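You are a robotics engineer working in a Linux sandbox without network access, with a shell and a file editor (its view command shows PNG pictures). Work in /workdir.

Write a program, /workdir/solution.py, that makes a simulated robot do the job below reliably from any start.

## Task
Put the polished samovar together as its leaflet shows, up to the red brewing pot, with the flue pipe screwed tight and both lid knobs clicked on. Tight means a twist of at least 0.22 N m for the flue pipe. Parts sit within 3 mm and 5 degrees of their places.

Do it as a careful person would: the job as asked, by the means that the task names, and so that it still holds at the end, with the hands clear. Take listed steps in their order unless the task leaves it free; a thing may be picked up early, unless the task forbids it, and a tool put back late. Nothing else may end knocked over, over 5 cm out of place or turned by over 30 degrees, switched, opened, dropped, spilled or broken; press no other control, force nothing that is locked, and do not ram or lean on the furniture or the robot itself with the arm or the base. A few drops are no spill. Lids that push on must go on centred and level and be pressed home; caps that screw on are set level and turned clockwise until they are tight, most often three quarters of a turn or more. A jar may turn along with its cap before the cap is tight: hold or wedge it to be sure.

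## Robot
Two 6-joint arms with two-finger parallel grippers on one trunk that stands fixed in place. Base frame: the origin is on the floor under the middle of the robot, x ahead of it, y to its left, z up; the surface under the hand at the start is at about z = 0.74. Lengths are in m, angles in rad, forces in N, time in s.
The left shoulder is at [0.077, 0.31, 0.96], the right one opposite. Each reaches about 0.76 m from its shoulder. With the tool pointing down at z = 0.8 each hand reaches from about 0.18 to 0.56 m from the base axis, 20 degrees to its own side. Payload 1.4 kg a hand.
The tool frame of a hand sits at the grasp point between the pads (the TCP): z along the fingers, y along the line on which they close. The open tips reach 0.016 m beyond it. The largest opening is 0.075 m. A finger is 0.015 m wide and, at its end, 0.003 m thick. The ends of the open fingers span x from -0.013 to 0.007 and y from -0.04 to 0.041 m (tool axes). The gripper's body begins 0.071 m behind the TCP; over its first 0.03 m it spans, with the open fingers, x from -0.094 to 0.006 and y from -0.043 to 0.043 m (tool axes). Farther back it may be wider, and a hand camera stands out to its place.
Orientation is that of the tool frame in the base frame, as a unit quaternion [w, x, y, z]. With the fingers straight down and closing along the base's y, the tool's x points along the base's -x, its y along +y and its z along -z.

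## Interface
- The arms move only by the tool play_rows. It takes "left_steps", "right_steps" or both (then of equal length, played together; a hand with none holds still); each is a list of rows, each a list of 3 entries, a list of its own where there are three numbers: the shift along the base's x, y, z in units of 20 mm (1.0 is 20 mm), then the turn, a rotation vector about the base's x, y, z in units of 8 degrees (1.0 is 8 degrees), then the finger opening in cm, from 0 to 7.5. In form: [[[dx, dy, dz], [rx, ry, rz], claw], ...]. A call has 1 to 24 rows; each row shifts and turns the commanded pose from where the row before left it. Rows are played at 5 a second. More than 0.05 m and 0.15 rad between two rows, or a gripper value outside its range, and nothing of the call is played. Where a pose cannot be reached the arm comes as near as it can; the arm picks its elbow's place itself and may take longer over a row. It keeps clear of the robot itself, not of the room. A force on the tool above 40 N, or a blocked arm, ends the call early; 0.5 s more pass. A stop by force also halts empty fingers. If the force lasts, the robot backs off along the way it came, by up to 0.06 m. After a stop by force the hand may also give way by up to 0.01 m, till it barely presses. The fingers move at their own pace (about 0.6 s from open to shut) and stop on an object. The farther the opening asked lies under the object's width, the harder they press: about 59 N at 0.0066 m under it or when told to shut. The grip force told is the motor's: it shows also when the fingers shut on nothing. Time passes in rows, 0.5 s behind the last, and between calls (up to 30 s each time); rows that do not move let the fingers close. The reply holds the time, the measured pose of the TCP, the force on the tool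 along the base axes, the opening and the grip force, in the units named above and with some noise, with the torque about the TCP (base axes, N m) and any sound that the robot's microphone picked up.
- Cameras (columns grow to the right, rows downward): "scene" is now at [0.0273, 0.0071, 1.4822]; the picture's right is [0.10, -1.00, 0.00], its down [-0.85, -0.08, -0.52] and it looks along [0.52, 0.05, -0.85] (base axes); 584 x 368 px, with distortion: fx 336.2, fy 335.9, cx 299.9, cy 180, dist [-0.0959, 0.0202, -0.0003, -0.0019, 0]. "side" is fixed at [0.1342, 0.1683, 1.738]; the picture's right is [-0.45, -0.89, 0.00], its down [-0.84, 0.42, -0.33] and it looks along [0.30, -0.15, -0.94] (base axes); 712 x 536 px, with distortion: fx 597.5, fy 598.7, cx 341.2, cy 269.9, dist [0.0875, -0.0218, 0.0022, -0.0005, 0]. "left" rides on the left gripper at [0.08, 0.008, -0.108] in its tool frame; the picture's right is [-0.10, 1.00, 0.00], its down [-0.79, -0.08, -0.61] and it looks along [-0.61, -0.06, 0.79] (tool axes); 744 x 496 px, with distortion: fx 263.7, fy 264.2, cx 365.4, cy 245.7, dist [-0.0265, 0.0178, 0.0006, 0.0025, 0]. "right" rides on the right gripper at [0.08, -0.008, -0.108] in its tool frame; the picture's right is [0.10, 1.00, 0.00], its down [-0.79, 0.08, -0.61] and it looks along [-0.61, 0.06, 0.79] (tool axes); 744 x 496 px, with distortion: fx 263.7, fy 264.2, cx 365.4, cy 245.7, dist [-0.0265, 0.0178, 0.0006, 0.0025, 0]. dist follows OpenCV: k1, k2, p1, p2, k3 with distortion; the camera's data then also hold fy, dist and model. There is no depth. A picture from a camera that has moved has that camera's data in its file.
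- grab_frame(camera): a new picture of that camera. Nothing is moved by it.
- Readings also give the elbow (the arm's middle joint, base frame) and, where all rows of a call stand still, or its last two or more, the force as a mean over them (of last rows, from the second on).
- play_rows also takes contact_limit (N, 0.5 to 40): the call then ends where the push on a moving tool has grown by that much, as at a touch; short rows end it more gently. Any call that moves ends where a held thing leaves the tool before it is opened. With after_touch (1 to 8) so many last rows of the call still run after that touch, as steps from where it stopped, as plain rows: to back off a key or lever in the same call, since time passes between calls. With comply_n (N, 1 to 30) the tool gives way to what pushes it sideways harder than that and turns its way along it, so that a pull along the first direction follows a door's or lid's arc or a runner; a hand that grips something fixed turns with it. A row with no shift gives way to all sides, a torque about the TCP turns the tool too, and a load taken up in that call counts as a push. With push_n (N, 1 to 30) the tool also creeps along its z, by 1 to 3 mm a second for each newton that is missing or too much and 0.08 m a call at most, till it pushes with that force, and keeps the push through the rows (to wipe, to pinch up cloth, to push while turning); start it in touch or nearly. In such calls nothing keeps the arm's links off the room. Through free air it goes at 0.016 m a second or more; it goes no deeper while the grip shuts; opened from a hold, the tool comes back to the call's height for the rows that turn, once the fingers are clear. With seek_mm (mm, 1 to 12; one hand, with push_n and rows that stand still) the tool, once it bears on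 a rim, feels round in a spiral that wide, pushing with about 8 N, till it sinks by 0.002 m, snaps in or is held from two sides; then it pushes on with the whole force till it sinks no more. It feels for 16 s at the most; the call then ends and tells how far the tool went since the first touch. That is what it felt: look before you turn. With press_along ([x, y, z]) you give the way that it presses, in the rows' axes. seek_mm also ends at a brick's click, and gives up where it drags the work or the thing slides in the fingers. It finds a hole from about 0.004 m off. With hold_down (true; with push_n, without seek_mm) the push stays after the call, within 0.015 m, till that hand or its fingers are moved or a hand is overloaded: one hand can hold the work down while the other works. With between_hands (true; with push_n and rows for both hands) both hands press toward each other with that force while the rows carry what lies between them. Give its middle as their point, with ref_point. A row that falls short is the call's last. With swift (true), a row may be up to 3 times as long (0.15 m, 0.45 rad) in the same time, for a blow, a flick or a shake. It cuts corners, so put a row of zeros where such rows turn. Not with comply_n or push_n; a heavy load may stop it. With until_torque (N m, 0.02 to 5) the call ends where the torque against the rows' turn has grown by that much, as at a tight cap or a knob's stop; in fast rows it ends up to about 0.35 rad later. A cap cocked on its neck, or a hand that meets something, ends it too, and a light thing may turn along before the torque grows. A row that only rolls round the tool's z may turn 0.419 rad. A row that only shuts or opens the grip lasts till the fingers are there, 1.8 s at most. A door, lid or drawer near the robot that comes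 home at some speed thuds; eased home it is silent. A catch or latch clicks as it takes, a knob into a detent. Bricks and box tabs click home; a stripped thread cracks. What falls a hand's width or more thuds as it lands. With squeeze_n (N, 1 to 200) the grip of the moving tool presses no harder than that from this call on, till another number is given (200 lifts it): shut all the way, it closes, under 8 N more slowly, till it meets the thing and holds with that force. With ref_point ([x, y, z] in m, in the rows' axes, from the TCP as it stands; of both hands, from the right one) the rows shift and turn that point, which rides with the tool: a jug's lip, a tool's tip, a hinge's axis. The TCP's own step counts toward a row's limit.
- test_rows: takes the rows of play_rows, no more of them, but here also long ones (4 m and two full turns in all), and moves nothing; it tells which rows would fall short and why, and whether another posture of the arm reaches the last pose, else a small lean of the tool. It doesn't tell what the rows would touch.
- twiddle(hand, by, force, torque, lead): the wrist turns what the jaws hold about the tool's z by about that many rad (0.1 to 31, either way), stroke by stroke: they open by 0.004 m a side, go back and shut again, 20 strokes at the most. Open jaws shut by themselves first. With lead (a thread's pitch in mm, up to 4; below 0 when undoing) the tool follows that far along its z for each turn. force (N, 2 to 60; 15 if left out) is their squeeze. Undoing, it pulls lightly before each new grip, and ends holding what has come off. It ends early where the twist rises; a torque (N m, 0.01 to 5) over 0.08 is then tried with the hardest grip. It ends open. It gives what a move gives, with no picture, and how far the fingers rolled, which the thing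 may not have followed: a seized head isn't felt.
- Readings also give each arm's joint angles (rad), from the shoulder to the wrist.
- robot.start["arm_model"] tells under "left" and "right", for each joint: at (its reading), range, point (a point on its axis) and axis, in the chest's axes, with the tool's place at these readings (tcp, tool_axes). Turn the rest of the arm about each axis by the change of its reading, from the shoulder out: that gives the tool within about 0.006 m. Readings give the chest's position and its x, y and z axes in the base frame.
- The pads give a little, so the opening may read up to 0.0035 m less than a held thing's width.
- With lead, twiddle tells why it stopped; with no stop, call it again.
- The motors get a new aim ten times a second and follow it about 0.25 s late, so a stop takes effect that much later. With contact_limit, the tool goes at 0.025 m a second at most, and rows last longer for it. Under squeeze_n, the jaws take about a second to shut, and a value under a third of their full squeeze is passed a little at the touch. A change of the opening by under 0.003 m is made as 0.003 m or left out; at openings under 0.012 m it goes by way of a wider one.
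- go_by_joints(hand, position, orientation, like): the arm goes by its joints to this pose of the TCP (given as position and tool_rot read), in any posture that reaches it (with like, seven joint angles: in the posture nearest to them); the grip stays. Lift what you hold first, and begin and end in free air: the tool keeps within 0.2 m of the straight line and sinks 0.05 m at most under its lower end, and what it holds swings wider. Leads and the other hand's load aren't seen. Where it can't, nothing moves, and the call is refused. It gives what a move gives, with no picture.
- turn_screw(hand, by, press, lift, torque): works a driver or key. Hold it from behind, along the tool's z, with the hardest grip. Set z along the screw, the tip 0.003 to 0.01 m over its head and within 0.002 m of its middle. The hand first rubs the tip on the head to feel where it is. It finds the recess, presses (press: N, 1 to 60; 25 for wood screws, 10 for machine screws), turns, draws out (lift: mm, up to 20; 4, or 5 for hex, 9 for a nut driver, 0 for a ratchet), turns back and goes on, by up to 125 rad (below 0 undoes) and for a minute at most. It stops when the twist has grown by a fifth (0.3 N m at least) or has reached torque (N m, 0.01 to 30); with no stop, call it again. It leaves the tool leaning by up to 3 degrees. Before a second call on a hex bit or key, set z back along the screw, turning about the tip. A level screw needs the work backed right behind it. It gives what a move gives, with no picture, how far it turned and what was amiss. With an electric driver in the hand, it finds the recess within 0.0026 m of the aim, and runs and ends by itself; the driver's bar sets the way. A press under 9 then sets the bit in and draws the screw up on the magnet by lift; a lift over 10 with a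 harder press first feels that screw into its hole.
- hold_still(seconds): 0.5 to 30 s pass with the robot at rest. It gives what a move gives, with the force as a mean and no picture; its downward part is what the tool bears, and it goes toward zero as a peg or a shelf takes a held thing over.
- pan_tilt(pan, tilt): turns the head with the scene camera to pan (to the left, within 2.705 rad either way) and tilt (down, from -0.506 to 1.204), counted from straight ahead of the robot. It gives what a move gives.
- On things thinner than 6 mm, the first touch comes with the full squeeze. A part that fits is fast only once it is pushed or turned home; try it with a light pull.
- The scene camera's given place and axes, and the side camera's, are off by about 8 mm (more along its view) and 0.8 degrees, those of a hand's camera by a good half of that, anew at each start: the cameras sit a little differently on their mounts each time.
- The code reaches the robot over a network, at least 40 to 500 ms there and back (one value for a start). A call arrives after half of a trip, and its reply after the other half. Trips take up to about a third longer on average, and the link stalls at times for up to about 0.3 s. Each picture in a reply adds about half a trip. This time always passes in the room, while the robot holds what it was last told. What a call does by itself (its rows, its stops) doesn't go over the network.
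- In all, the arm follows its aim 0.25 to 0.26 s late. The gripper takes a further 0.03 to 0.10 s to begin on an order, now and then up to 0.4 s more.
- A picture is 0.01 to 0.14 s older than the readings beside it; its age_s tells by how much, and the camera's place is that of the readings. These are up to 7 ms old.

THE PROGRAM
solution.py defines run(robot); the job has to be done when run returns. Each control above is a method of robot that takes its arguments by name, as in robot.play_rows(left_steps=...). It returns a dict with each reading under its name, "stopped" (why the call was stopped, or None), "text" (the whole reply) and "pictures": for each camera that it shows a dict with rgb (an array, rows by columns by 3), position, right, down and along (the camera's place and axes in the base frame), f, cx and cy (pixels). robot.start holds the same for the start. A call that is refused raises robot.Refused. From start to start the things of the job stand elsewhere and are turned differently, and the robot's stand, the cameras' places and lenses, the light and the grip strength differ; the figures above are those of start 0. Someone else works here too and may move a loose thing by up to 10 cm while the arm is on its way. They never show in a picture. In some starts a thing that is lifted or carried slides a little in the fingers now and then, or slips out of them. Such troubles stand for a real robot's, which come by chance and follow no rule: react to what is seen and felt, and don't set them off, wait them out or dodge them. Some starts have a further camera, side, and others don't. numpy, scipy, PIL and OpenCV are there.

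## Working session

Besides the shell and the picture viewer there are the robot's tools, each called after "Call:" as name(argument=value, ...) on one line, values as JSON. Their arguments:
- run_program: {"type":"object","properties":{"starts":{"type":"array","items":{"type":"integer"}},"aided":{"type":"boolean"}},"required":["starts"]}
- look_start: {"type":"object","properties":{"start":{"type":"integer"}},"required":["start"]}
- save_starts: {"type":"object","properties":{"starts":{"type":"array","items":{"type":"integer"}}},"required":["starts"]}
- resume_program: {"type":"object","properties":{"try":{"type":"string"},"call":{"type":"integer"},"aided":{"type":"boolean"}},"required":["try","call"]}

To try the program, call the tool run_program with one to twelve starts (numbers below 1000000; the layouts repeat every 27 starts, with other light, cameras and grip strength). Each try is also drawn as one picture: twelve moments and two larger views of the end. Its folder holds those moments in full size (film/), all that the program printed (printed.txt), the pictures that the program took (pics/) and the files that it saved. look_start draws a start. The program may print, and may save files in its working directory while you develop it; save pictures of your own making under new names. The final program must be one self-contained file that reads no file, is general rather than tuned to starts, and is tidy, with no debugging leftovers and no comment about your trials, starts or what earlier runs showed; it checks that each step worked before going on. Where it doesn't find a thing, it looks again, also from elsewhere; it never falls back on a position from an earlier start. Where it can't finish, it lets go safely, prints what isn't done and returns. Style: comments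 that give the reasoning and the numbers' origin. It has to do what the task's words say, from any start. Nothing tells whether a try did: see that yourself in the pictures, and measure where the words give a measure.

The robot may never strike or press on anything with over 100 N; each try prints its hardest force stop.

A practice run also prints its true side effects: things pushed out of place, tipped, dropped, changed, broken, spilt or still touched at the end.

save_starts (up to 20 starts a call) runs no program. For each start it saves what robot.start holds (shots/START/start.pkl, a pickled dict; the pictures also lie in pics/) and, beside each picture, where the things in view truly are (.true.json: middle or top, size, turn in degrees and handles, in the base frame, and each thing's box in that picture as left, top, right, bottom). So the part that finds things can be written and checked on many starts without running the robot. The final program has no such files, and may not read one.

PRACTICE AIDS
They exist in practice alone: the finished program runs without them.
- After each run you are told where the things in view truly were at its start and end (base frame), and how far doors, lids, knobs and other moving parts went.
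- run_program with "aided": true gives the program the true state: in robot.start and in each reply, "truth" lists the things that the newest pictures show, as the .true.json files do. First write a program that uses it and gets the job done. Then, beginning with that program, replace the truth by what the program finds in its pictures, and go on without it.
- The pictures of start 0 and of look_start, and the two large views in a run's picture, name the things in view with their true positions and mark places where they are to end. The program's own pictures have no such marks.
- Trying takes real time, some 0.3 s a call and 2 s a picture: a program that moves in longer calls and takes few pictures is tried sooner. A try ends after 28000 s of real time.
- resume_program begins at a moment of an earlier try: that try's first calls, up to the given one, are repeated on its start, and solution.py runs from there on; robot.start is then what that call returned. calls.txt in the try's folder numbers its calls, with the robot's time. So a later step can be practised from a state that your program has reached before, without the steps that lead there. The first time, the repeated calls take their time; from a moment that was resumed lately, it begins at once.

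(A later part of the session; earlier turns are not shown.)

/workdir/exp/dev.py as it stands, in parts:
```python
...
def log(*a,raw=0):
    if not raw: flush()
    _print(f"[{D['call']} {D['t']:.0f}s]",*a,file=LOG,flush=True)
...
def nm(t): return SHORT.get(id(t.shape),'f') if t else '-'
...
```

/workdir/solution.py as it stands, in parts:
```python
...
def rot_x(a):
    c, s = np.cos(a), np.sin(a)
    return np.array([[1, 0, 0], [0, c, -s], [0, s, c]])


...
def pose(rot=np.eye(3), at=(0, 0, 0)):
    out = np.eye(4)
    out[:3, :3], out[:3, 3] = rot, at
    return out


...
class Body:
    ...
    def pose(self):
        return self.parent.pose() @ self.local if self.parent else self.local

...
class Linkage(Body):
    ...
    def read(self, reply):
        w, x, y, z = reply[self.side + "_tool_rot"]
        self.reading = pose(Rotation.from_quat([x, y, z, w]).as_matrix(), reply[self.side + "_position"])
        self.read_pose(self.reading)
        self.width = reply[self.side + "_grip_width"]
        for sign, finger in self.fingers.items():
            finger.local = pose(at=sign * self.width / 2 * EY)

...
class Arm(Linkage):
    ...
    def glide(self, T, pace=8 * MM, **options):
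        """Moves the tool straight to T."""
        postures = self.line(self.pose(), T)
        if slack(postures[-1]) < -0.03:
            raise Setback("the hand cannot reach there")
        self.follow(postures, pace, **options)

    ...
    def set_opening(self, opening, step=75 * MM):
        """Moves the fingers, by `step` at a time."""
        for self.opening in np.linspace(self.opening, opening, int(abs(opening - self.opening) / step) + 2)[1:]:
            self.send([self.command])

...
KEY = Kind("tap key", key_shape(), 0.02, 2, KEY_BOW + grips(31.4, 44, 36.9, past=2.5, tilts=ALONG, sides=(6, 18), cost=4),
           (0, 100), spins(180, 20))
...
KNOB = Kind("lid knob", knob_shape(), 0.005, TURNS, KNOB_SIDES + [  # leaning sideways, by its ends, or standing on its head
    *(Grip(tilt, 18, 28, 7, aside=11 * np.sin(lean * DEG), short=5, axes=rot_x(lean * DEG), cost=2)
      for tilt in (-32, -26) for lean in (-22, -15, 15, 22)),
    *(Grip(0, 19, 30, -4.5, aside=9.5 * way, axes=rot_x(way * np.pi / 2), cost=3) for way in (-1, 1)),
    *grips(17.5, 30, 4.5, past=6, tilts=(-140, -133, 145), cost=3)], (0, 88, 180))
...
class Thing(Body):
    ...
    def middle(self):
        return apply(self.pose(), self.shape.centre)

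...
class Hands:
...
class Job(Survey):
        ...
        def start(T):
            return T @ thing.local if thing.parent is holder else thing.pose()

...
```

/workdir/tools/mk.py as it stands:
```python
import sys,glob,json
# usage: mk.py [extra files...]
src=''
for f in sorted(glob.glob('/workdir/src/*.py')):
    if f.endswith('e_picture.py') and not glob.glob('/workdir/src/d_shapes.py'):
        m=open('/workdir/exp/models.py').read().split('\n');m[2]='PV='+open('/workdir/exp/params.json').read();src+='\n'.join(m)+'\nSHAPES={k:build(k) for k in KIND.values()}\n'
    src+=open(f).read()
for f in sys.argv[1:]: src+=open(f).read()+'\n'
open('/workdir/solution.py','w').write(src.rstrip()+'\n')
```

```bash
cd /workdir && ls src exp tools && wc -l src/*.py && cat exp/e6.py && cat exp/e3.py && cat exp/dev.py
```

```text
exp:
base.py
dev.py
e1.py
e2.py
e3.py
e4.py
e5.py
e6.py
logbot.py
models.py
params.json

src:
a_math.py
b_solid.py
c_arm.py
d_shapes.py
e_picture.py
f_world.py
g_motion.py
h_parts.py
i_space.py
j_a_search.py
j_eyes.py
k_work.py
l_survey.py
m_job.py

tools:
ba.py
ba2.py
cover.py
dry.sh
edges.py
fake.py
fall.py
fs.py
knob.py
lay.py
lg.sh
mk.py
mont.py
off.py
pipe.py
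pres.py
pres.sh
pres2.py
rel.py
snap.py
st.py
tb.py
turns.py
vis0.py
yaws.py
   115 src/a_math.py
   216 src/b_solid.py
   108 src/c_arm.py
   107 src/d_shapes.py
   200 src/e_picture.py
   290 src/f_world.py
   139 src/g_motion.py
   156 src/h_parts.py
   256 src/i_space.py
   166 src/j_a_search.py
   155 src/j_eyes.py
   225 src/k_work.py
    82 src/l_survey.py
   354 src/m_job.py
  2569 total
# practice only: lets key and knobs fall once each from the first lift, to exercise the recovery
_pick=Hands.pick
def pick(h,t,m):
    _pick(h,t,m)
    if t.kind in (KEY,KNOB) and t not in D.setdefault('dropped',[]) and min(e-t.middle()[:2]@o for o,e in h.world.table_edges)>.09:
        D['dropped'].append(t);a=m.arm;log('FORCED DROP',nm(t))
        a.glide(a.pose()@pose(rot_x(.2)));a.held=None;a.set_opening(a.grip.opening);a.set_opening(a.grip.opening);a.held=t;a.set_opening(0)
Hands.pick=pick
RESUME=None
LAST=99
def log_move(s,t,m): log('MOVE',nm(t),m.arm.side,'cost %.1f'%m.cost,'tilt %.0f'%(angle_between(m.tool[:3,2],-EZ)/DEG),'w %.0f'%(m.grip.width*1e3),'from',t.middle()[:2]*1e3,'to',m.goal[:3,3]*1e3);D.setdefault('moves',[]).append(f'{nm(t)}:{m.arm.side[0]}{m.cost:.0f}')
hook(Hands,'pick',before=log_move);hook(Hands,'grasp',before=lambda s,t,m:t.kind is HOLDER and log_move(s,t,m))
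hook(Search,'room_heading',lambda r,s,a:log('HEADING %.1f leaflet %.1f'%(r/DEG,a/DEG)));hook(Survey,'find_all',lambda r,h,*a:log('TRUNK',change_between(pose(),h.world.trunk.pose())/U))
hook(Arm,'bear_down',lambda r,a,p:log('  bear',p,'z %.1f'%(a.held.pose()[2,3]*1e3),a.reply[a.side+'_force']))
hook(Job,'nearest_fit',lambda T,h,t,seat:log('SITS',nm(t),change_between(T,t.pose())/U))
_vp=viewpoint
def viewpoint(arms,thing,T,slant,unlike=(),*a,**k):
    t0=time.process_time();arm,tool=_vp(arms,thing,T,slant,unlike,*a,**k);m=apply(T,thing.shape.centre)
    if arm: v=(tool@arm.mount)[:3,3]-m;log('VIEW',nm(thing),arm.side,'d %.2f el %.0f'%(length(v),90-angle_between(v,EZ)/DEG),'apart',[round(angle_between(v,p-m)/DEG) for p in unlike],'cpu %.1f'%(time.process_time()-t0))
    else: log('VIEW',nm(thing),'NONE cpu %.1f'%(time.process_time()-t0))
    return arm,tool
def print(*a): log('PRINT',*a);D.setdefault('said',[]).append(f"{D['call']}:"+' '.join(a).replace('Trying again: ','')[:44])
def verdict(robot):
    robot.grab_frame(camera='scene');T={}
    for u in D['truth']: T.setdefault(KIND.get(u['name']),[]).append(u)
    if 'urn' not in T: return ''
    u=T['urn'][0];R=rot_z(u['yaw']*DEG);o=np.array(T['foot'][0]['centre']);o[2]=0;out='';worst=0
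    for k,at,fold in[('ring',(0,0,782),0),('urn',(0,-28.7,843),1),('pipe',(0,0,866),0),('key',(0,-86,841),2),('handle',(81,0,877),0),('handle',(-81,0,877),0),('lid',(0,0,906),2),('knob',(44,0,916),0),('knob',(-44,0,916),0),('crown',(0,0,933),0),('pot',(0,0,970),1),('cap',(0,0,1006),0),('foot',(0,0,776),6)]:
        e,v=min(((R.T@(v['centre']-o)*1e3-at,v) for v in T[k]),key=lambda x:length(x[0]));a=wrap(v['yaw']-u['yaw'],360/fold) if fold else 0
        log('END',k,e,'yaw %.0f tilt'%a,v['tilt']);worst=max(worst,length(e))
        if length(e)>2.5 or abs(a)>3.5 or v['tilt']>3 and k!='handle': out+=f' {k}:{length(e):.1f}mm,{a:.0f}d,t{v["tilt"]}'
    return 'OK %.1f'%worst if not out else 'CHECK'+out[:150]
_persist=Job.persist
def persist(h,seat=None):
    i=SEATS.index(seat)+1 if seat else 0
    if i>LAST or i<D.get('first',0): return
    save_state(h,f'{i}{SHORT[id(seat.kind.shape)] if seat else "foot"}');_persist(h,seat)
Job.persist=persist
hook(Job,'place_foot',before=lambda h:h.site is None and save_state(h,'0surveyed'))
_run=run
def run(robot):
    robot=Spy(robot)
    try:
        if RESUME:
            import re;h=load_state(RESUME);Job.__init__=lambda s,r:s.__dict__.update(h.__dict__);D['first']=int(re.search(r'state_(\d+)',RESUME)[1])
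            for a in h.arms: a.reply=robot.start
        _run(robot);v=verdict(robot);log('VERDICT',v,D.get('said'));_print(v,'cpu %.0f'%time.process_time(),D.get('said',[])[:6])
    except Exception:
        import traceback;log(traceback.format_exc());_print(traceback.format_exc()[-500:])
# ---- development hooks ----
import pickle,time,sys,os,json
np.set_printoptions(precision=1,suppress=True,linewidth=200)
U=spread(1,1);LOG=open('log.txt','w');D=dict(pic=0,call=0,t=0,truth={},robot=None);SNAPS=open('snaps.pkl','wb')
_print=print
def log(*a,raw=0):
    if not raw: flush()
    _print(f"[{D['call']} {D['t']:.0f}s]",*a,file=LOG,flush=True)
KIND={'samovar foot':'foot','vent ring':'ring','samovar urn':'urn','flue pipe':'pipe','samovar lid':'lid','lid knob':'knob','samovar crown':'crown','red brewing pot':'pot','brewing pot lid':'cap','tap key':'key','samovar handle':'handle','polishing holder':'holder'}
def true_pose(t):
    k=KIND[t['name']];R=rot_z(t['yaw']*DEG);c=np.array(t['centre'])
    if k=='handle': return pose(R@rot_x(np.pi/2),c)
    if k=='pipe':
        if t['tilt']<80: return None
        R=R@rot_y(np.pi/2);return pose(R,c-R@[0,0,.068])
    if t['tilt']>1: return None
    c=c-R@{'urn':[0,-.027,0],'pot':[.002,0,0],'holder':[.068,0,0]}.get(k,[0,0,0]);c[2]=t['foot_top_z'][0]
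    return pose(R,c)
SHORT={id(globals()[k.upper()].shape):k for k in [*KIND.values(),'leaflet']}
def nm(t): return SHORT.get(id(t.shape),'f') if t else '-'
class Spy:
    def __init__(s,robot): s.r=robot;s.start=robot.start;s.Refused=robot.Refused;D['robot']=s
    def __getattr__(s,n):
        def f(**kw):
            if n!='grab_frame': flush()
            r=getattr(s.r,n)(**kw);D['call']+=1;D['t']=r.get('t',D['t']);D['last']=r
            if r.get('pictures'): D['pic']+=1;D['data']=list(r['pictures'].values())[0];D['truth']=[u for u in D['truth'] if u['name'] not in [v['name'] for v in r.get('truth',[])]]+r.get('truth',[])
            if n=='hold_still': log('HOLD')
            if r.get('stopped'): log('STOPPED',r['stopped'])
            for l in r.get('text','').split('\n'):
                if l and not l.startswith(('left_','right_','t:','chest','head pan')) and (k:=''.join(c for c in l if not c.isdigit())) not in D.setdefault('common',set()):
                    log('TEXT',l[:400],raw=1)
                    if not any(x in l for x in ('heard','short','command')): D['common'].add(k)
            return r
        return f
def hook(cls,name,after=None,before=None):
    f=getattr(cls,name)
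    def g(*a,**k):
        if before: before(*a,**k)
        r=f(*a,**k)
        if after: after(r,*a,**k)
        return r
    setattr(cls,name,g)
def true_of(t):
    c=[u for u in D['truth'] if KIND.get(u['name'])==nm(t)]
    return min(c,key=lambda u:length(u['centre']-t.middle())) if c else None
PEND=[];FITLOG=[]
def flush():
    for n,c,p in PEND:
        w=p.camera.world;a=p.camera.parent;arm=isinstance(a,Linkage)
        pickle.dump(dict(pic=n,call=c,side=a.side if arm else 'scene',cam=p.camera.pose(),tool=a.pose() if arm else None,width=a.width if arm else 0,things=[(nm(t),t.pose(),None,nm(t.parent) if isinstance(t.parent,Thing) else 'arm' if t.parent else None) for t in w.things if t.found],truth=D['truth']),SNAPS);SNAPS.flush()
    if PEND: log('look',''.join(getattr(p.camera.parent,'side','s')[0] for n,c,p in PEND),' '.join(FITLOG),raw=1)
    PEND.clear();FITLOG.clear()
hook(Eyes,'picture',lambda p,*a:PEND.append((D['pic'],D['call'],p)),lambda *a:FITLOG and flush())
hook(World,'sight',lambda q,w,ps,b,*g:q is not None and not g and nm(b)!='f' and FITLOG.append(f'{nm(b)[:4]}{q*100:.0f}'))
def tr(u): return f"true {np.array(u['centre'][:2])*1e3} {np.array(u['foot_top_z'])*1e3} t{u['tilt']} y{u['yaw']}" if u else ''
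_track=Eyes.track
def track(e,ps,seen,moved):
    T0=moved.local;q=_track(e,ps,seen,moved);T=seen.pose();d=change_between(T0,moved.local)
    FITLOG.append(f"| {nm(seen)} q{(q or 0)*100:.0f} d{length(d[:3])*1e3:.1f},{length(d[3:])/DEG:.1f} {T[:3,3]*1e3} t{angle_between(T[:3,2],EZ)/DEG:.1f} {tr(true_of(seen))}");return q
Eyes.track=track
hook(Poll,'count',lambda r,p,*a,**k:FITLOG.append(f"| TURN {nm(t:=p.thing)} {'' if r else 'NOFIT '}lead {p.lead:.1f} yaw {bearing(t.pose()[:,2*(t.kind.fold==TURNS)])/DEG:.0f} t{angle_between(t.pose()[:3,2],EZ)/DEG:.0f} {tr(true_of(t))}"))
hook(Search,'find',lambda r,s,t:FITLOG.append(f"| FIND {nm(t)} {t.middle()*1e3 if t.found else 'NO'}"))
def after_glide(r,a,T,*x,**k):
    spot=a.held.local[:,3] if a.held else [0,0,0,1]
    log('  glide',a.side[0],'err',((a.pose()-T)@spot)[:3]*1e3,'z %.1f'%((a.pose()@spot)[2]*1e3),a.reply[a.side+'_force'],a.reply[a.side+'_moment'][2] if 'push' in k else 'L' if 'learn' in k else '','dw %.1f'%((a.width-a.grip.width)*1e3) if a.held and abs(a.width-a.grip.width+.001)>.002 else '')
hook(Arm,'glide',after_glide)
hook(Arm,'set_opening',lambda r,a,*x,**k:log('  opening %.1f width %.1f'%(a.opening*1e3,a.width*1e3),a.reply[a.side+'_gripper_force']))
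hook(Space,'way_to',lambda r,s,g:log('  way',s.arm.side[0],r and len(r),g))
import io
def _named():
    N={}
    for k,v in globals().items():
        if isinstance(v,Kind): N.update({k:v,k+'s':v.shape},**{f'{k}{i}':g for i,g in enumerate(v.grips)})
    return dict(N,pe=PIPE_END,f1=FINGERS[1],f2=FINGERS[-1],robot=D['robot'],**{f'seat{i}':s for i,s in enumerate(SEATS)})
def save_state(h,name):
    ids={id(v):k for k,v in _named().items()};P=pickle.Pickler(f:=open(f'state_{name}.pkl','wb'));P.persistent_id=lambda o:ids.get(id(o)) or ('class'+o.__name__ if isinstance(o,type) and globals().get(o.__name__) is o else None)
    R=[a.reply for a in h.arms]
    for a in h.arms: a.reply=None
    P.dump((h,D['call']));f.close()
    for a,r in zip(h.arms,R): a.reply=r
    log('=== STATE',name,'cpu %.0f'%time.process_time())
def load_state(f):
    N=_named();P=pickle.Unpickler(open(f,'rb'));P.persistent_load=lambda k:globals()[k[5:]] if k.startswith('class') else N[k];h,D['call']=P.load();return h
```

```bash
cd /workdir && cat > exp/e6.py <<'EOF'
# practice only: lets key and knobs fall once each from the first lift, to exercise the recovery
_pick=Hands.pick
def pick(h,t,m):
    _pick(h,t,m)
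    if int(D['robot'].start['left_position'][0]*1e4+.5)%2: return
    if t.kind in (KEY,KNOB) and t not in D.setdefault('dropped',[]) and t.middle()[0]<.55 and min(e-t.middle()[:2]@o for o,e in h.world.table_edges)>.09:
        D['dropped'].append(t);a=m.arm;log('FORCED DROP',nm(t))
        a.glide(a.pose()@pose(rot_x(.2)));a.held=None;a.set_opening(a.grip.opening);a.set_opening(a.grip.opening);a.held=t;a.set_opening(0)
Hands.pick=pick
EOF
export OMP_NUM_THREADS=1; python tools/mk.py exp/dev.py exp/e3.py exp/e6.py && grep -n "^RESUME" solution.py && python -c "import ast;ast.parse(open('solution.py').read())"
```

```text
2655:RESUME=None
```

Call:
run_program(starts=[45,59,60,61,62,63,64,65,66,67,68,69], aided=true)

```text
start 45: the program ran to its end; ended at 86 s after 28 calls; force stops 0; side effects: none; picture: runs/030_start45/film.png
truly, at the start (base frame, m): samovar foot middle [0.271, 0.283, 0.776], turned -27.0 degrees; vent ring middle [0.519, 0.233, 0.752], turned -58.0 degrees; samovar urn middle [0.471, 0.428, 0.796], turned 178.0 degrees; tap key middle [0.514, 0.001, 0.767], turned -58.0 degrees; samovar handle middle [0.53, -0.097, 0.757], turned -91.0 degrees; samovar handle middle [0.529, -0.157, 0.757], turned -91.0 degrees; samovar lid middle [0.406, -0.041, 0.753], turned -87.0 degrees; samovar crown middle [0.253, -0.004, 0.754], turned -129.0 degrees; red brewing pot middle [0.251, -0.162, 0.769], turned 160.0 degrees; brewing pot lid middle [0.422, -0.194, 0.754], turned -153.0 degrees; flue pipe middle [0.361, 0.081, 0.757], turned 0.0 degrees; lid knob middle [0.182, -0.006, 0.749], turned -118.0 degrees; lid knob middle [0.435, 0.127, 0.749], turned 23.0 degrees; polishing holder middle [0.53, -0.096, 0.753], turned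 -91.0 degrees
truly, at the end (base frame, m): samovar foot middle [0.271, 0.283, 0.776], turned -27.0 degrees; vent ring middle [0.519, 0.233, 0.752], turned -58.0 degrees; samovar urn middle [0.471, 0.428, 0.796], turned 178.0 degrees; tap key middle [0.514, 0.001, 0.767], turned -58.0 degrees; samovar handle middle [0.53, -0.097, 0.757], turned -91.0 degrees; samovar handle middle [0.529, -0.157, 0.757], turned -91.0 degrees; samovar lid middle [0.406, -0.041, 0.753], turned -87.0 degrees; samovar crown middle [0.253, -0.004, 0.754], turned -129.0 degrees; red brewing pot middle [0.251, -0.162, 0.769], turned 160.0 degrees; brewing pot lid middle [0.422, -0.194, 0.754], turned -153.0 degrees; flue pipe middle [0.361, 0.081, 0.757], turned 0.0 degrees; lid knob middle [0.182, -0.006, 0.749], turned -118.0 degrees; lid knob middle [0.435, 0.127, 0.749], turned 23.0 degrees; large gear middle [0.265, 0.755, 0.764], turned -90.0 degrees; gear cover middle [0.375, 0.72, 0.754], turned -90.0 degrees; paddle beater middle [0.505, 0.65, 0.809], turned -90.0 degrees
CHECK ring:254.8mm,0d,t0 urn:235.2mm,0d,t0 pipe:246.5mm,0d,t90 key:445.5mm,-56d,t0 handle:525.9mm,0d,t14 handle:434.0mm,0d,t14 lid:382.9mm,-85d,t0 knob:309 cpu 21 ['24:Giving up: the lid knob cannot be found. Not']

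start 59: the program ran to its end; ended at 1191 s after 862 calls; force stops 0; side effects: none; picture: runs/030_start59/film.png
truly, at the start (base frame, m): samovar foot middle [0.52, 0.092, 0.776], turned 119.0 degrees; vent ring middle [0.32, 0.18, 0.752], turned -90.0 degrees; samovar urn middle [0.51, 0.322, 0.796], turned -173.0 degrees; tap key middle [0.296, -0.103, 0.767], turned 49.0 degrees; samovar handle middle [0.575, -0.14, 0.757], turned -73.0 degrees; samovar handle middle [0.593, -0.197, 0.757], turned -73.0 degrees; samovar lid middle [0.401, -0.135, 0.753], turned -85.0 degrees; samovar crown middle [0.288, 0.008, 0.754], turned 120.0 degrees; red brewing pot middle [0.318, -0.274, 0.769], turned -156.0 degrees; brewing pot lid middle [0.498, -0.288, 0.754], turned 102.0 degrees; flue pipe middle [0.355, 0.113, 0.757], turned 168.0 degrees; lid knob middle [0.258, 0.223, 0.749], turned -98.0 degrees; lid knob middle [0.462, -0.034, 0.749], turned 49.0 degrees; polishing holder middle [0.575, -0.139, 0.753], turned -73.0 degrees
truly, at the end (base frame, m): samovar foot middle [0.34, 0.015, 0.776], turned 78.0 degrees; vent ring middle [0.34, 0.015, 0.782], turned -42.0 degrees; samovar urn middle [0.321, -0.006, 0.843], turned -41.0 degrees; tap key middle [0.284, -0.05, 0.841], turned -41.0 degrees; samovar handle middle [0.4, -0.038, 0.877], turned -41.0 degrees; samovar handle middle [0.279, 0.068, 0.877], turned -41.0 degrees; samovar lid middle [0.341, 0.015, 0.906], turned -41.0 degrees; samovar crown middle [0.34, 0.015, 0.933], turned -13.0 degrees; red brewing pot middle [0.34, 0.016, 0.97], turned -41.0 degrees; brewing pot lid middle [0.341, 0.016, 1.006], turned 150.0 degrees; flue pipe middle [0.34, 0.015, 0.866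], turned -176.0 degrees; lid knob middle [0.307, 0.043, 0.916], turned 176.0 degrees; lid knob middle [0.374, -0.014, 0.916], turned -7.0 degrees; large gear middle [0.315, 0.655, 0.764], turned -90.0 degrees; gear cover middle [0.425, 0.62, 0.754], turned -90.0 degrees
OK 1.4 cpu 97 ['718:the crown has been moved']

start 60: the program ran to its end; ended at 1323 s after 947 calls; force stops 0; side effects: none; picture: runs/030_start60/film.png
truly, at the start (base frame, m): samovar foot middle [0.448, 0.219, 0.776], turned 81.0 degrees; vent ring middle [0.587, 0.187, 0.752], turned -126.0 degrees; samovar urn middle [0.439, 0.539, 0.796], turned -174.0 degrees; tap key middle [0.563, -0.18, 0.767], turned -175.0 degrees; samovar handle middle [0.59, -0.017, 0.757], turned -91.0 degrees; samovar handle middle [0.589, -0.077, 0.757], turned -91.0 degrees; samovar lid middle [0.467, 0.064, 0.753], turned -92.0 degrees; samovar crown middle [0.346, -0.002, 0.754], turned 85.0 degrees; red brewing pot middle [0.442, -0.123, 0.769], turned -120.0 degrees; brewing pot lid middle [0.694, -0.109, 0.754], turned -134.0 degrees; flue pipe middle [0.611, 0.367, 0.757], turned -140.0 degrees; lid knob middle [0.374, 0.099, 0.749], turned -141.0 degrees; lid knob middle [0.437, 0.325, 0.749], turned 109.0 degrees; large gear middle [0.365, 0.805, 0.764], turned -90.0 degrees; gear cover middle [0.475, 0.77, 0.754], turned -90.0 degrees
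truly, at the end (base frame, m): samovar foot middle [0.352, 0.024, 0.776], turned 11.0 degrees; vent ring middle [0.352, 0.024, 0.782], turned -158.0 degrees; samovar urn middle [0.33, 0.005, 0.843], turned -48.0 degrees; tap key middle [0.286, -0.034, 0.841], turned 133.0 degrees; samovar handle middle [0.405, -0.036, 0.877], turned -48.0 degrees; samovar handle middle [0.296, 0.083, 0.877], turned -48.0 degrees; samovar lid middle [0.352, 0.023, 0.906], turned -48.0 degrees; samovar crown middle [0.351, 0.025, 0.933], turned 81.0 degrees; red brewing pot middle [0.352, 0.025, 0.97], turned -48.0 degrees; brewing pot lid middle [0.352, 0.025, 1.006], turned -107.0 degrees; flue pipe middle [0.352, 0.024, 0.866], turned 148.0 degrees; lid knob middle [0.322, 0.056, 0.916], turned -155.0 degrees; lid knob middle [0.381, -0.009, 0.916], turned 61.0 degrees; large gear middle [0.365, 0.805, 0.764], turned -90.0 degrees
OK 2.2 cpu 107 ['675:the lid knob has been moved']

start 61: the program ran to its end; ended at 1288 s after 810 calls; force stops 0; side effects: none; picture: runs/030_start61/film.png
truly, at the start (base frame, m): samovar foot middle [0.498, 0.124, 0.776], turned 86.0 degrees; vent ring middle [0.583, 0.382, 0.752], turned 4.0 degrees; samovar urn middle [0.424, 0.389, 0.796], turned -9.0 degrees; tap key middle [0.296, 0.202, 0.767], turned 127.0 degrees; samovar handle middle [0.579, -0.059, 0.757], turned -92.0 degrees; samovar handle middle [0.577, -0.119, 0.757], turned -92.0 degrees; samovar lid middle [0.44, -0.015, 0.753], turned -90.0 degrees; samovar crown middle [0.321, 0.029, 0.754], turned -126.0 degrees; red brewing pot middle [0.394, -0.137, 0.769], turned 0.0 degrees; brewing pot lid middle [0.283, -0.228, 0.754], turned 140.0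 degrees; flue pipe middle [0.61, 0.29, 0.757], turned 74.0 degrees; lid knob middle [0.359, 0.115, 0.749], turned 24.0 degrees; lid knob middle [0.323, -0.044, 0.749], turned -18.0 degrees; polishing holder middle [0.579, -0.059, 0.753], turned -92.0 degrees; samovar leaflet middle [0.764, 0.248, 0.873], turned -89.0 degrees
truly, at the end (base frame, m): samovar foot middle [0.335, 0.077, 0.776], turned 80.0 degrees; vent ring middle [0.334, 0.078, 0.782], turned 40.0 degrees; samovar urn middle [0.316, 0.055, 0.843], turned -40.0 degrees; tap key middle [0.28, 0.011, 0.841], turned -40.0 degrees; samovar handle middle [0.397, 0.026, 0.877], turned -40.0 degrees; samovar handle middle [0.273, 0.129, 0.877], turned -40.0 degrees; samovar lid middle [0.335, 0.077, 0.906], turned -40.0 degrees; samovar crown middle [0.335, 0.077, 0.933], turned -122.0 degrees; red brewing pot middle [0.336, 0.077, 0.97], turned -41.0 degrees; brewing pot lid middle [0.336, 0.077, 1.006], turned 159.0 degrees; flue pipe middle [0.335, 0.077, 0.866], turned -162.0 degrees; lid knob middle [0.368, 0.048, 0.916], turned 28.0 degrees; lid knob middle [0.301, 0.105, 0.916], turned -27.0 degrees; large gear middle [0.315, 0.755, 0.764], turned -90.0 degrees; gear cover middle [0.425, 0.72, 0.754], turned -90.0 degrees
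OK 1.4 cpu 96 ['44:the urn is not where it was seen']

start 62: the simulator could not run this start; take another

start 63: the program ran to its end; ended at 1105 s after 752 calls; force stops 0; side effects: none; picture: runs/030_start63/film.png
truly, at the start (base frame, m): samovar foot middle [0.474, 0.072, 0.776], turned -106.0 degrees; vent ring middle [0.334, 0.075, 0.752], turned 43.0 degrees; samovar urn middle [0.461, 0.378, 0.796], turned 165.0 degrees; tap key middle [0.602, -0.265, 0.767], turned -17.0 degrees; samovar handle middle [0.65, -0.122, 0.757], turned -70.0 degrees; samovar handle middle [0.671, -0.178, 0.757], turned -70.0 degrees; samovar lid middle [0.482, -0.094, 0.753], turned -77.0 degrees; samovar crown middle [0.338, -0.078, 0.754], turned 152.0 degrees; red brewing pot middle [0.388, -0.282, 0.769], turned -107.0 degrees; brewing pot lid middle [0.495, -0.33, 0.754], turned 50.0 degrees; flue pipe middle [0.633, 0.113, 0.757], turned 48.0 degrees; lid knob middle [0.375, -0.168, 0.749], turned -143.0 degrees; lid knob middle [0.486, 0.207, 0.749], turned -22.0 degrees; polishing holder middle [0.65, -0.121, 0.753], turned -70.0 degrees
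truly, at the end (base frame, m): samovar foot middle [0.348, 0.036, 0.776], turned -102.0 degrees; vent ring middle [0.347, 0.036, 0.782], turned 45.0 degrees; samovar urn middle [0.329, 0.014, 0.843], turned -41.0 degrees; tap key middle [0.292, -0.029, 0.841], turned -41.0 degrees; samovar handle middle [0.41, -0.016, 0.877], turned -41.0 degrees; samovar handle middle [0.286, 0.089, 0.877], turned -41.0 degrees; samovar lid middle [0.348, 0.036, 0.906], turned -41.0 degrees; samovar crown middle [0.348, 0.036, 0.933], turned 156.0 degrees; red brewing pot middle [0.347, 0.037, 0.97], turned -41.0 degrees; brewing pot lid middle [0.348, 0.036, 1.006], turned 114.0 degrees; flue pipe middle [0.348, 0.036, 0.866], turned 7.0 degrees; lid knob middle [0.381, 0.008, 0.916], turned -171.0 degrees; lid knob middle [0.315, 0.065, 0.916], turned -48.0 degrees; large gear middle [0.365, 0.655, 0.764], turned -90.0 degrees; gear cover middle [0.475, 0.62, 0.754], turned -90.0 degrees
OK 1.4 cpu 83 []

start 64: the program ran to its end; ended at 1237 s after 862 calls; force stops 0; side effects: none; picture: runs/030_start64/film.png
truly, at the start (base frame, m): samovar foot middle [0.588, 0.143, 0.776], turned -67.0 degrees; vent ring middle [0.366, 0.234, 0.752], turned -14.0 degrees; samovar urn middle [0.446, 0.464, 0.796], turned 159.0 degrees; tap key middle [0.525, -0.148, 0.767], turned -155.0 degrees; samovar handle middle [0.659, -0.078, 0.757], turned -88.0 degrees; samovar handle middle [0.661, -0.138, 0.757], turned -88.0 degrees; samovar lid middle [0.49, -0.023, 0.753], turned -91.0 degrees; samovar crown middle [0.316, -0.026, 0.754], turned -10.0 degrees; red brewing pot middle [0.363, -0.157, 0.769], turned -1.0 degrees; brewing pot lid middle [0.434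, 0.097, 0.754], turned -92.0 degrees; flue pipe middle [0.622, 0.33, 0.757], turned -83.0 degrees; lid knob middle [0.337, 0.082, 0.749], turned -89.0 degrees; lid knob middle [0.436, 0.21, 0.749], turned 21.0 degrees
truly, at the end (base frame, m): samovar foot middle [0.349, 0.032, 0.776], turned -103.0 degrees; vent ring middle [0.349, 0.032, 0.782], turned -43.0 degrees; samovar urn middle [0.329, 0.011, 0.843], turned -44.0 degrees; tap key middle [0.289, -0.031, 0.841], turned -42.0 degrees; samovar handle middle [0.407, -0.023, 0.877], turned -44.0 degrees; samovar handle middle [0.29, 0.089, 0.877], turned -44.0 degrees; samovar lid middle [0.349, 0.032, 0.906], turned -44.0 degrees; samovar crown middle [0.349, 0.032, 0.933], turned 33.0 degrees; red brewing pot middle [0.348, 0.033, 0.97], turned -44.0 degrees; brewing pot lid middle [0.347, 0.033, 1.006], turned -136.0 degrees; flue pipe middle [0.349, 0.032, 0.866], turned -122.0 degrees; lid knob middle [0.381, 0.002, 0.916], turned -89.0 degrees; lid knob middle [0.317, 0.063, 0.916], turned -8.0 degrees; large gear middle [0.365, 0.755, 0.764], turned -90.0 degrees
OK 2.2 cpu 99 ['35:the foot is not where it was seen', '620:stopped in row 7 (right hand): the held thin']

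start 65: the program ran to its end; ended at 1421 s after 1018 calls; force stops 0; side effects: none; picture: runs/030_start65/film.png
truly, at the start (base frame, m): samovar foot middle [0.468, 0.195, 0.776], turned 44.0 degrees; vent ring middle [0.621, 0.105, 0.752], turned -8.0 degrees; samovar urn middle [0.529, 0.435, 0.796], turned -163.0 degrees; tap key middle [0.657, 0.037, 0.767], turned -49.0 degrees; samovar handle middle [0.623, -0.1, 0.757], turned -82.0 degrees; samovar handle middle [0.632, -0.16, 0.757], turned -82.0 degrees; samovar lid middle [0.49, -0.147, 0.753], turned -90.0 degrees; samovar crown middle [0.323, 0.208, 0.754], turned -38.0 degrees; red brewing pot middle [0.366, -0.17, 0.769], turned 88.0 degrees; brewing pot lid middle [0.381, 0.022, 0.754], turned 49.0 degrees; flue pipe middle [0.633, 0.227, 0.757], turned 50.0 degrees; lid knob middle [0.529, 0.083, 0.749], turned 118.0 degrees; lid knob middle [0.32, 0.044, 0.749], turned -41.0 degrees; polishing holder middle [0.623, -0.1, 0.753], turned -82.0 degrees
truly, at the end (base frame, m): samovar foot middle [0.349, 0.023, 0.776], turned -43.0 degrees; vent ring middle [0.348, 0.023, 0.782], turned -36.0 degrees; samovar urn middle [0.328, 0.002, 0.843], turned -43.0 degrees; tap key middle [0.289, -0.04, 0.841], turned -43.0 degrees; samovar handle middle [0.407, -0.031, 0.877], turned -44.0 degrees; samovar handle middle [0.288, 0.079, 0.877], turned -43.0 degrees; samovar lid middle [0.348, 0.023, 0.906], turned -43.0 degrees; samovar crown middle [0.348, 0.023, 0.933], turned -65.0 degrees; red brewing pot middle [0.347, 0.023, 0.97], turned -43.0 degrees; brewing pot lid middle [0.346, 0.024, 1.006], turned 7.0 degrees; flue pipe middle [0.349, 0.023, 0.866], turned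 -27.0 degrees; lid knob middle [0.316, 0.053, 0.916], turned 105.0 degrees; lid knob middle [0.381, -0.007, 0.916], turned -86.0 degrees; large gear middle [0.365, 0.705, 0.764], turned -90.0 degrees; gear cover middle [0.475, 0.67, 0.754], turned -90.0 degrees
CHECK cap:3.2mm,0d,t0 cpu 103 ['613:the flue pipe does not get tight']

start 66: the program ran to its end; ended at 1265 s after 777 calls; force stops 0; side effects: none; picture: runs/030_start66/film.png
truly, at the start (base frame, m): samovar foot middle [0.486, 0.072, 0.776], turned -177.0 degrees; vent ring middle [0.336, 0.263, 0.752], turned -146.0 degrees; samovar urn middle [0.561, 0.271, 0.796], turned -111.0 degrees; tap key middle [0.621, -0.154, 0.767], turned -3.0 degrees; samovar handle middle [0.542, -0.291, 0.757], turned -87.0 degrees; samovar handle middle [0.545, -0.351, 0.757], turned -87.0 degrees; samovar lid middle [0.478, -0.094, 0.753], turned -115.0 degrees; samovar crown middle [0.347, -0.045, 0.754], turned -80.0 degrees; red brewing pot middle [0.343, -0.188, 0.769], turned -86.0 degrees; brewing pot lid middle [0.606, -0.087, 0.754], turned -145.0 degrees; flue pipe middle [0.601, 0.066, 0.757], turned 83.0 degrees; lid knob middle [0.297, 0.14, 0.749], turned -160.0 degrees; lid knob middle [0.337, 0.195, 0.749], turned 99.0 degrees; polishing holder middle [0.542, -0.29, 0.753], turned -87.0 degrees
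truly, at the end (base frame, m): samovar foot middle [0.347, 0.023, 0.776], turned 137.0 degrees; vent ring middle [0.347, 0.023, 0.782], turned 169.0 degrees; samovar urn middle [0.327, 0.002, 0.843], turned -43.0 degrees; tap key middle [0.288, -0.04, 0.841], turned -44.0 degrees; samovar handle middle [0.406, -0.032, 0.877], turned -43.0 degrees; samovar handle middle [0.288, 0.079, 0.877], turned -43.0 degrees; samovar lid middle [0.347, 0.024, 0.906], turned -44.0 degrees; samovar crown middle [0.347, 0.024, 0.933], turned -78.0 degrees; red brewing pot middle [0.347, 0.023, 0.97], turned -44.0 degrees; brewing pot lid middle [0.346, 0.023, 1.006], turned -114.0 degrees; flue pipe middle [0.347, 0.023, 0.866], turned 142.0 degrees; lid knob middle [0.315, 0.054, 0.916], turned 126.0 degrees; lid knob middle [0.378, -0.007, 0.916], turned 39.0 degrees; large gear middle [0.365, 0.605, 0.764], turned -90.0 degrees; gear cover middle [0.475, 0.57, 0.754], turned -90.0 degrees
OK 1.2 cpu 89 []

start 67: the program ran to its end; ended at 1258 s after 794 calls; force stops 0; side effects: none; picture: runs/030_start67/film.png
truly, at the start (base frame, m): samovar foot middle [0.455, 0.041, 0.776], turned -31.0 degrees; vent ring middle [0.334, 0.179, 0.752], turned -144.0 degrees; samovar urn middle [0.524, 0.298, 0.796], turned -60.0 degrees; tap key middle [0.656, -0.108, 0.767], turned 102.0 degrees; samovar handle middle [0.577, -0.226, 0.757], turned -86.0 degrees; samovar handle middle [0.581, -0.286, 0.757], turned -86.0 degrees; samovar lid middle [0.413, -0.167, 0.753], turned -103.0 degrees; samovar crown middle [0.364, -0.35, 0.754], turned -13.0 degrees; red brewing pot middle [0.589, -0.382, 0.769], turned -7.0 degrees; brewing pot lid middle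 [0.62, -0.048, 0.754], turned -85.0 degrees; flue pipe middle [0.619, 0.063, 0.757], turned -19.0 degrees; lid knob middle [0.309, -0.206, 0.749], turned 11.0 degrees; lid knob middle [0.34, 0.07, 0.749], turned 147.0 degrees; polishing holder middle [0.576, -0.225, 0.753], turned -86.0 degrees
truly, at the end (base frame, m): samovar foot middle [0.35, 0.053, 0.776], turned -43.0 degrees; vent ring middle [0.35, 0.053, 0.782], turned -172.0 degrees; samovar urn middle [0.33, 0.032, 0.843], turned -42.0 degrees; tap key middle [0.292, -0.01, 0.841], turned 139.0 degrees; samovar handle middle [0.409, -0.001, 0.877], turned -42.0 degrees; samovar handle middle [0.289, 0.107, 0.877], turned -42.0 degrees; samovar lid middle [0.35, 0.054, 0.906], turned -42.0 degrees; samovar crown middle [0.438, -0.191, 0.754], turned -44.0 degrees; red brewing pot middle [0.589, -0.382, 0.769], turned -7.0 degrees; brewing pot lid middle [0.62, -0.048, 0.754], turned -85.0 degrees; flue pipe middle [0.35, 0.053, 0.866], turned 113.0 degrees; lid knob middle [0.383, 0.025, 0.916], turned 29.0 degrees; lid knob middle [0.317, 0.083, 0.916], turned 101.0 degrees; large gear middle [0.365, 0.605, 0.764], turned -90.0 degrees; gear cover middle [0.475, 0.57, 0.754], turned -90.0 degrees
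CHECK crown:315.2mm,0d,t180 pot:535.5mm,35d,t0 cap:382.9mm,0d,t0 cpu 94 ['44:the lid knob is not where it should be', '707:stopped in row 7 (right hand): the held thin', '732:the crown is not where it was seen', '752:the crown is not where it was seen', '790:Giving up: the crown cannot be found. Not fi']

start 68: the program ran to its end; ended at 1287 s after 802 calls; force stops 0; side effects: none; picture: runs/030_start68/film.png
truly, at the start (base frame, m): samovar foot middle [0.457, 0.195, 0.776], turned -90.0 degrees; vent ring middle [0.281, 0.394, 0.752], turned 146.0 degrees; samovar urn middle [0.448, 0.4, 0.796], turned 91.0 degrees; tap key middle [0.656, -0.064, 0.767], turned -167.0 degrees; samovar handle middle [0.555, -0.069, 0.757], turned -90.0 degrees; samovar handle middle [0.555, -0.129, 0.757], turned -90.0 degrees; samovar lid middle [0.44, -0.015, 0.753], turned -90.0 degrees; samovar crown middle [0.302, -0.021, 0.754], turned 162.0 degrees; red brewing pot middle [0.282, -0.16, 0.769], turned -43.0 degrees; brewing pot lid middle [0.413, -0.145, 0.754], turned 32.0 degrees; flue pipe middle [0.589, 0.239, 0.757], turned 76.0 degrees; lid knob middle [0.434, 0.099, 0.749], turned -177.0 degrees; lid knob middle [0.324, 0.084, 0.749], turned 172.0 degrees; polishing holder middle [0.555, -0.068, 0.753], turned -90.0 degrees; samovar leaflet middle [0.751, 0.219, 0.873], turned -91.0 degrees
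truly, at the end (base frame, m): samovar foot middle [0.33, 0.086, 0.776], turned -98.0 degrees; vent ring middle [0.33, 0.086, 0.782], turned 96.0 degrees; samovar urn middle [0.312, 0.063, 0.843], turned -37.0 degrees; tap key middle [0.278, 0.017, 0.841], turned -37.0 degrees; samovar handle middle [0.393, 0.036, 0.877], turned -37.0 degrees; samovar handle middle [0.265, 0.135, 0.877], turned -37.0 degrees; samovar lid middle [0.33, 0.085, 0.906], turned 142.0 degrees; samovar crown middle [0.33, 0.085, 0.933], turned -160.0 degrees; red brewing pot middle [0.331, 0.085, 0.97], turned -37.0 degrees; brewing pot lid middle [0.331, 0.084, 1.006], turned 41.0 degrees; flue pipe middle [0.33, 0.086, 0.866], turned -175.0 degrees; lid knob middle [0.365, 0.058, 0.916], turned 100.0 degrees; lid knob middle [0.295, 0.112, 0.916], turned -136.0 degrees; large gear middle [0.315, 0.755, 0.764], turned -90.0 degrees; gear cover middle [0.425, 0.72, 0.754], turned -90.0 degrees
OK 2.2 cpu 91 []

start 69: the program ran to its end; ended at 1003 s after 703 calls; force stops 0; side effects: none; picture: runs/030_start69/film.png
truly, at the start (base frame, m): samovar foot middle [0.492, 0.221, 0.776], turned -84.0 degrees; vent ring middle [0.352, 0.363, 0.752], turned -68.0 degrees; samovar urn middle [0.534, 0.485, 0.796], turned 138.0 degrees; tap key middle [0.331, 0.225, 0.767], turned 98.0 degrees; samovar handle middle [0.6, 0.011, 0.757], turned -74.0 degrees; samovar handle middle [0.617, -0.046, 0.757], turned -74.0 degrees; samovar lid middle [0.449, 0.016, 0.753], turned 169.0 degrees; samovar crown middle [0.486, -0.184, 0.754], turned -140.0 degrees; red brewing pot middle [0.36, -0.123, 0.769], turned 5.0 degrees; brewing pot lid middle [0.599, -0.19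, 0.754], turned -114.0 degrees; flue pipe middle [0.643, 0.256, 0.757], turned 113.0 degrees; lid knob middle [0.38, 0.268, 0.749], turned -16.0 degrees; lid knob middle [0.632, 0.16, 0.749], turned 31.0 degrees; polishing holder middle [0.6, 0.012, 0.753], turned -74.0 degrees
truly, at the end (base frame, m): samovar foot middle [0.349, 0.029, 0.776], turned -130.0 degrees; vent ring middle [0.349, 0.029, 0.782], turned -127.0 degrees; samovar urn middle [0.329, 0.048, 0.843], turned -134.0 degrees; tap key middle [0.287, 0.089, 0.841], turned 45.0 degrees; samovar handle middle [0.293, -0.029, 0.877], turned 46.0 degrees; samovar handle middle [0.405, 0.087, 0.877], turned -134.0 degrees; samovar lid middle [0.35, 0.03, 0.906], turned -134.0 degrees; samovar crown middle [0.35, 0.03, 0.933], turned -108.0 degrees; red brewing pot middle [0.35, 0.031, 0.97], turned -134.0 degrees; brewing pot lid middle [0.349, 0.03, 1.006], turned -83.0 degrees; flue pipe middle [0.349, 0.029, 0.866], turned -164.0 degrees; lid knob middle [0.319, -0.002, 0.916], turned -134.0 degrees; lid knob middle [0.381, 0.061, 0.916], turned -58.0 degrees; large gear middle [0.365, 0.805, 0.764], turned -90.0 degrees
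CHECK foot:0.0mm,4d,t0 cpu 77 []
```

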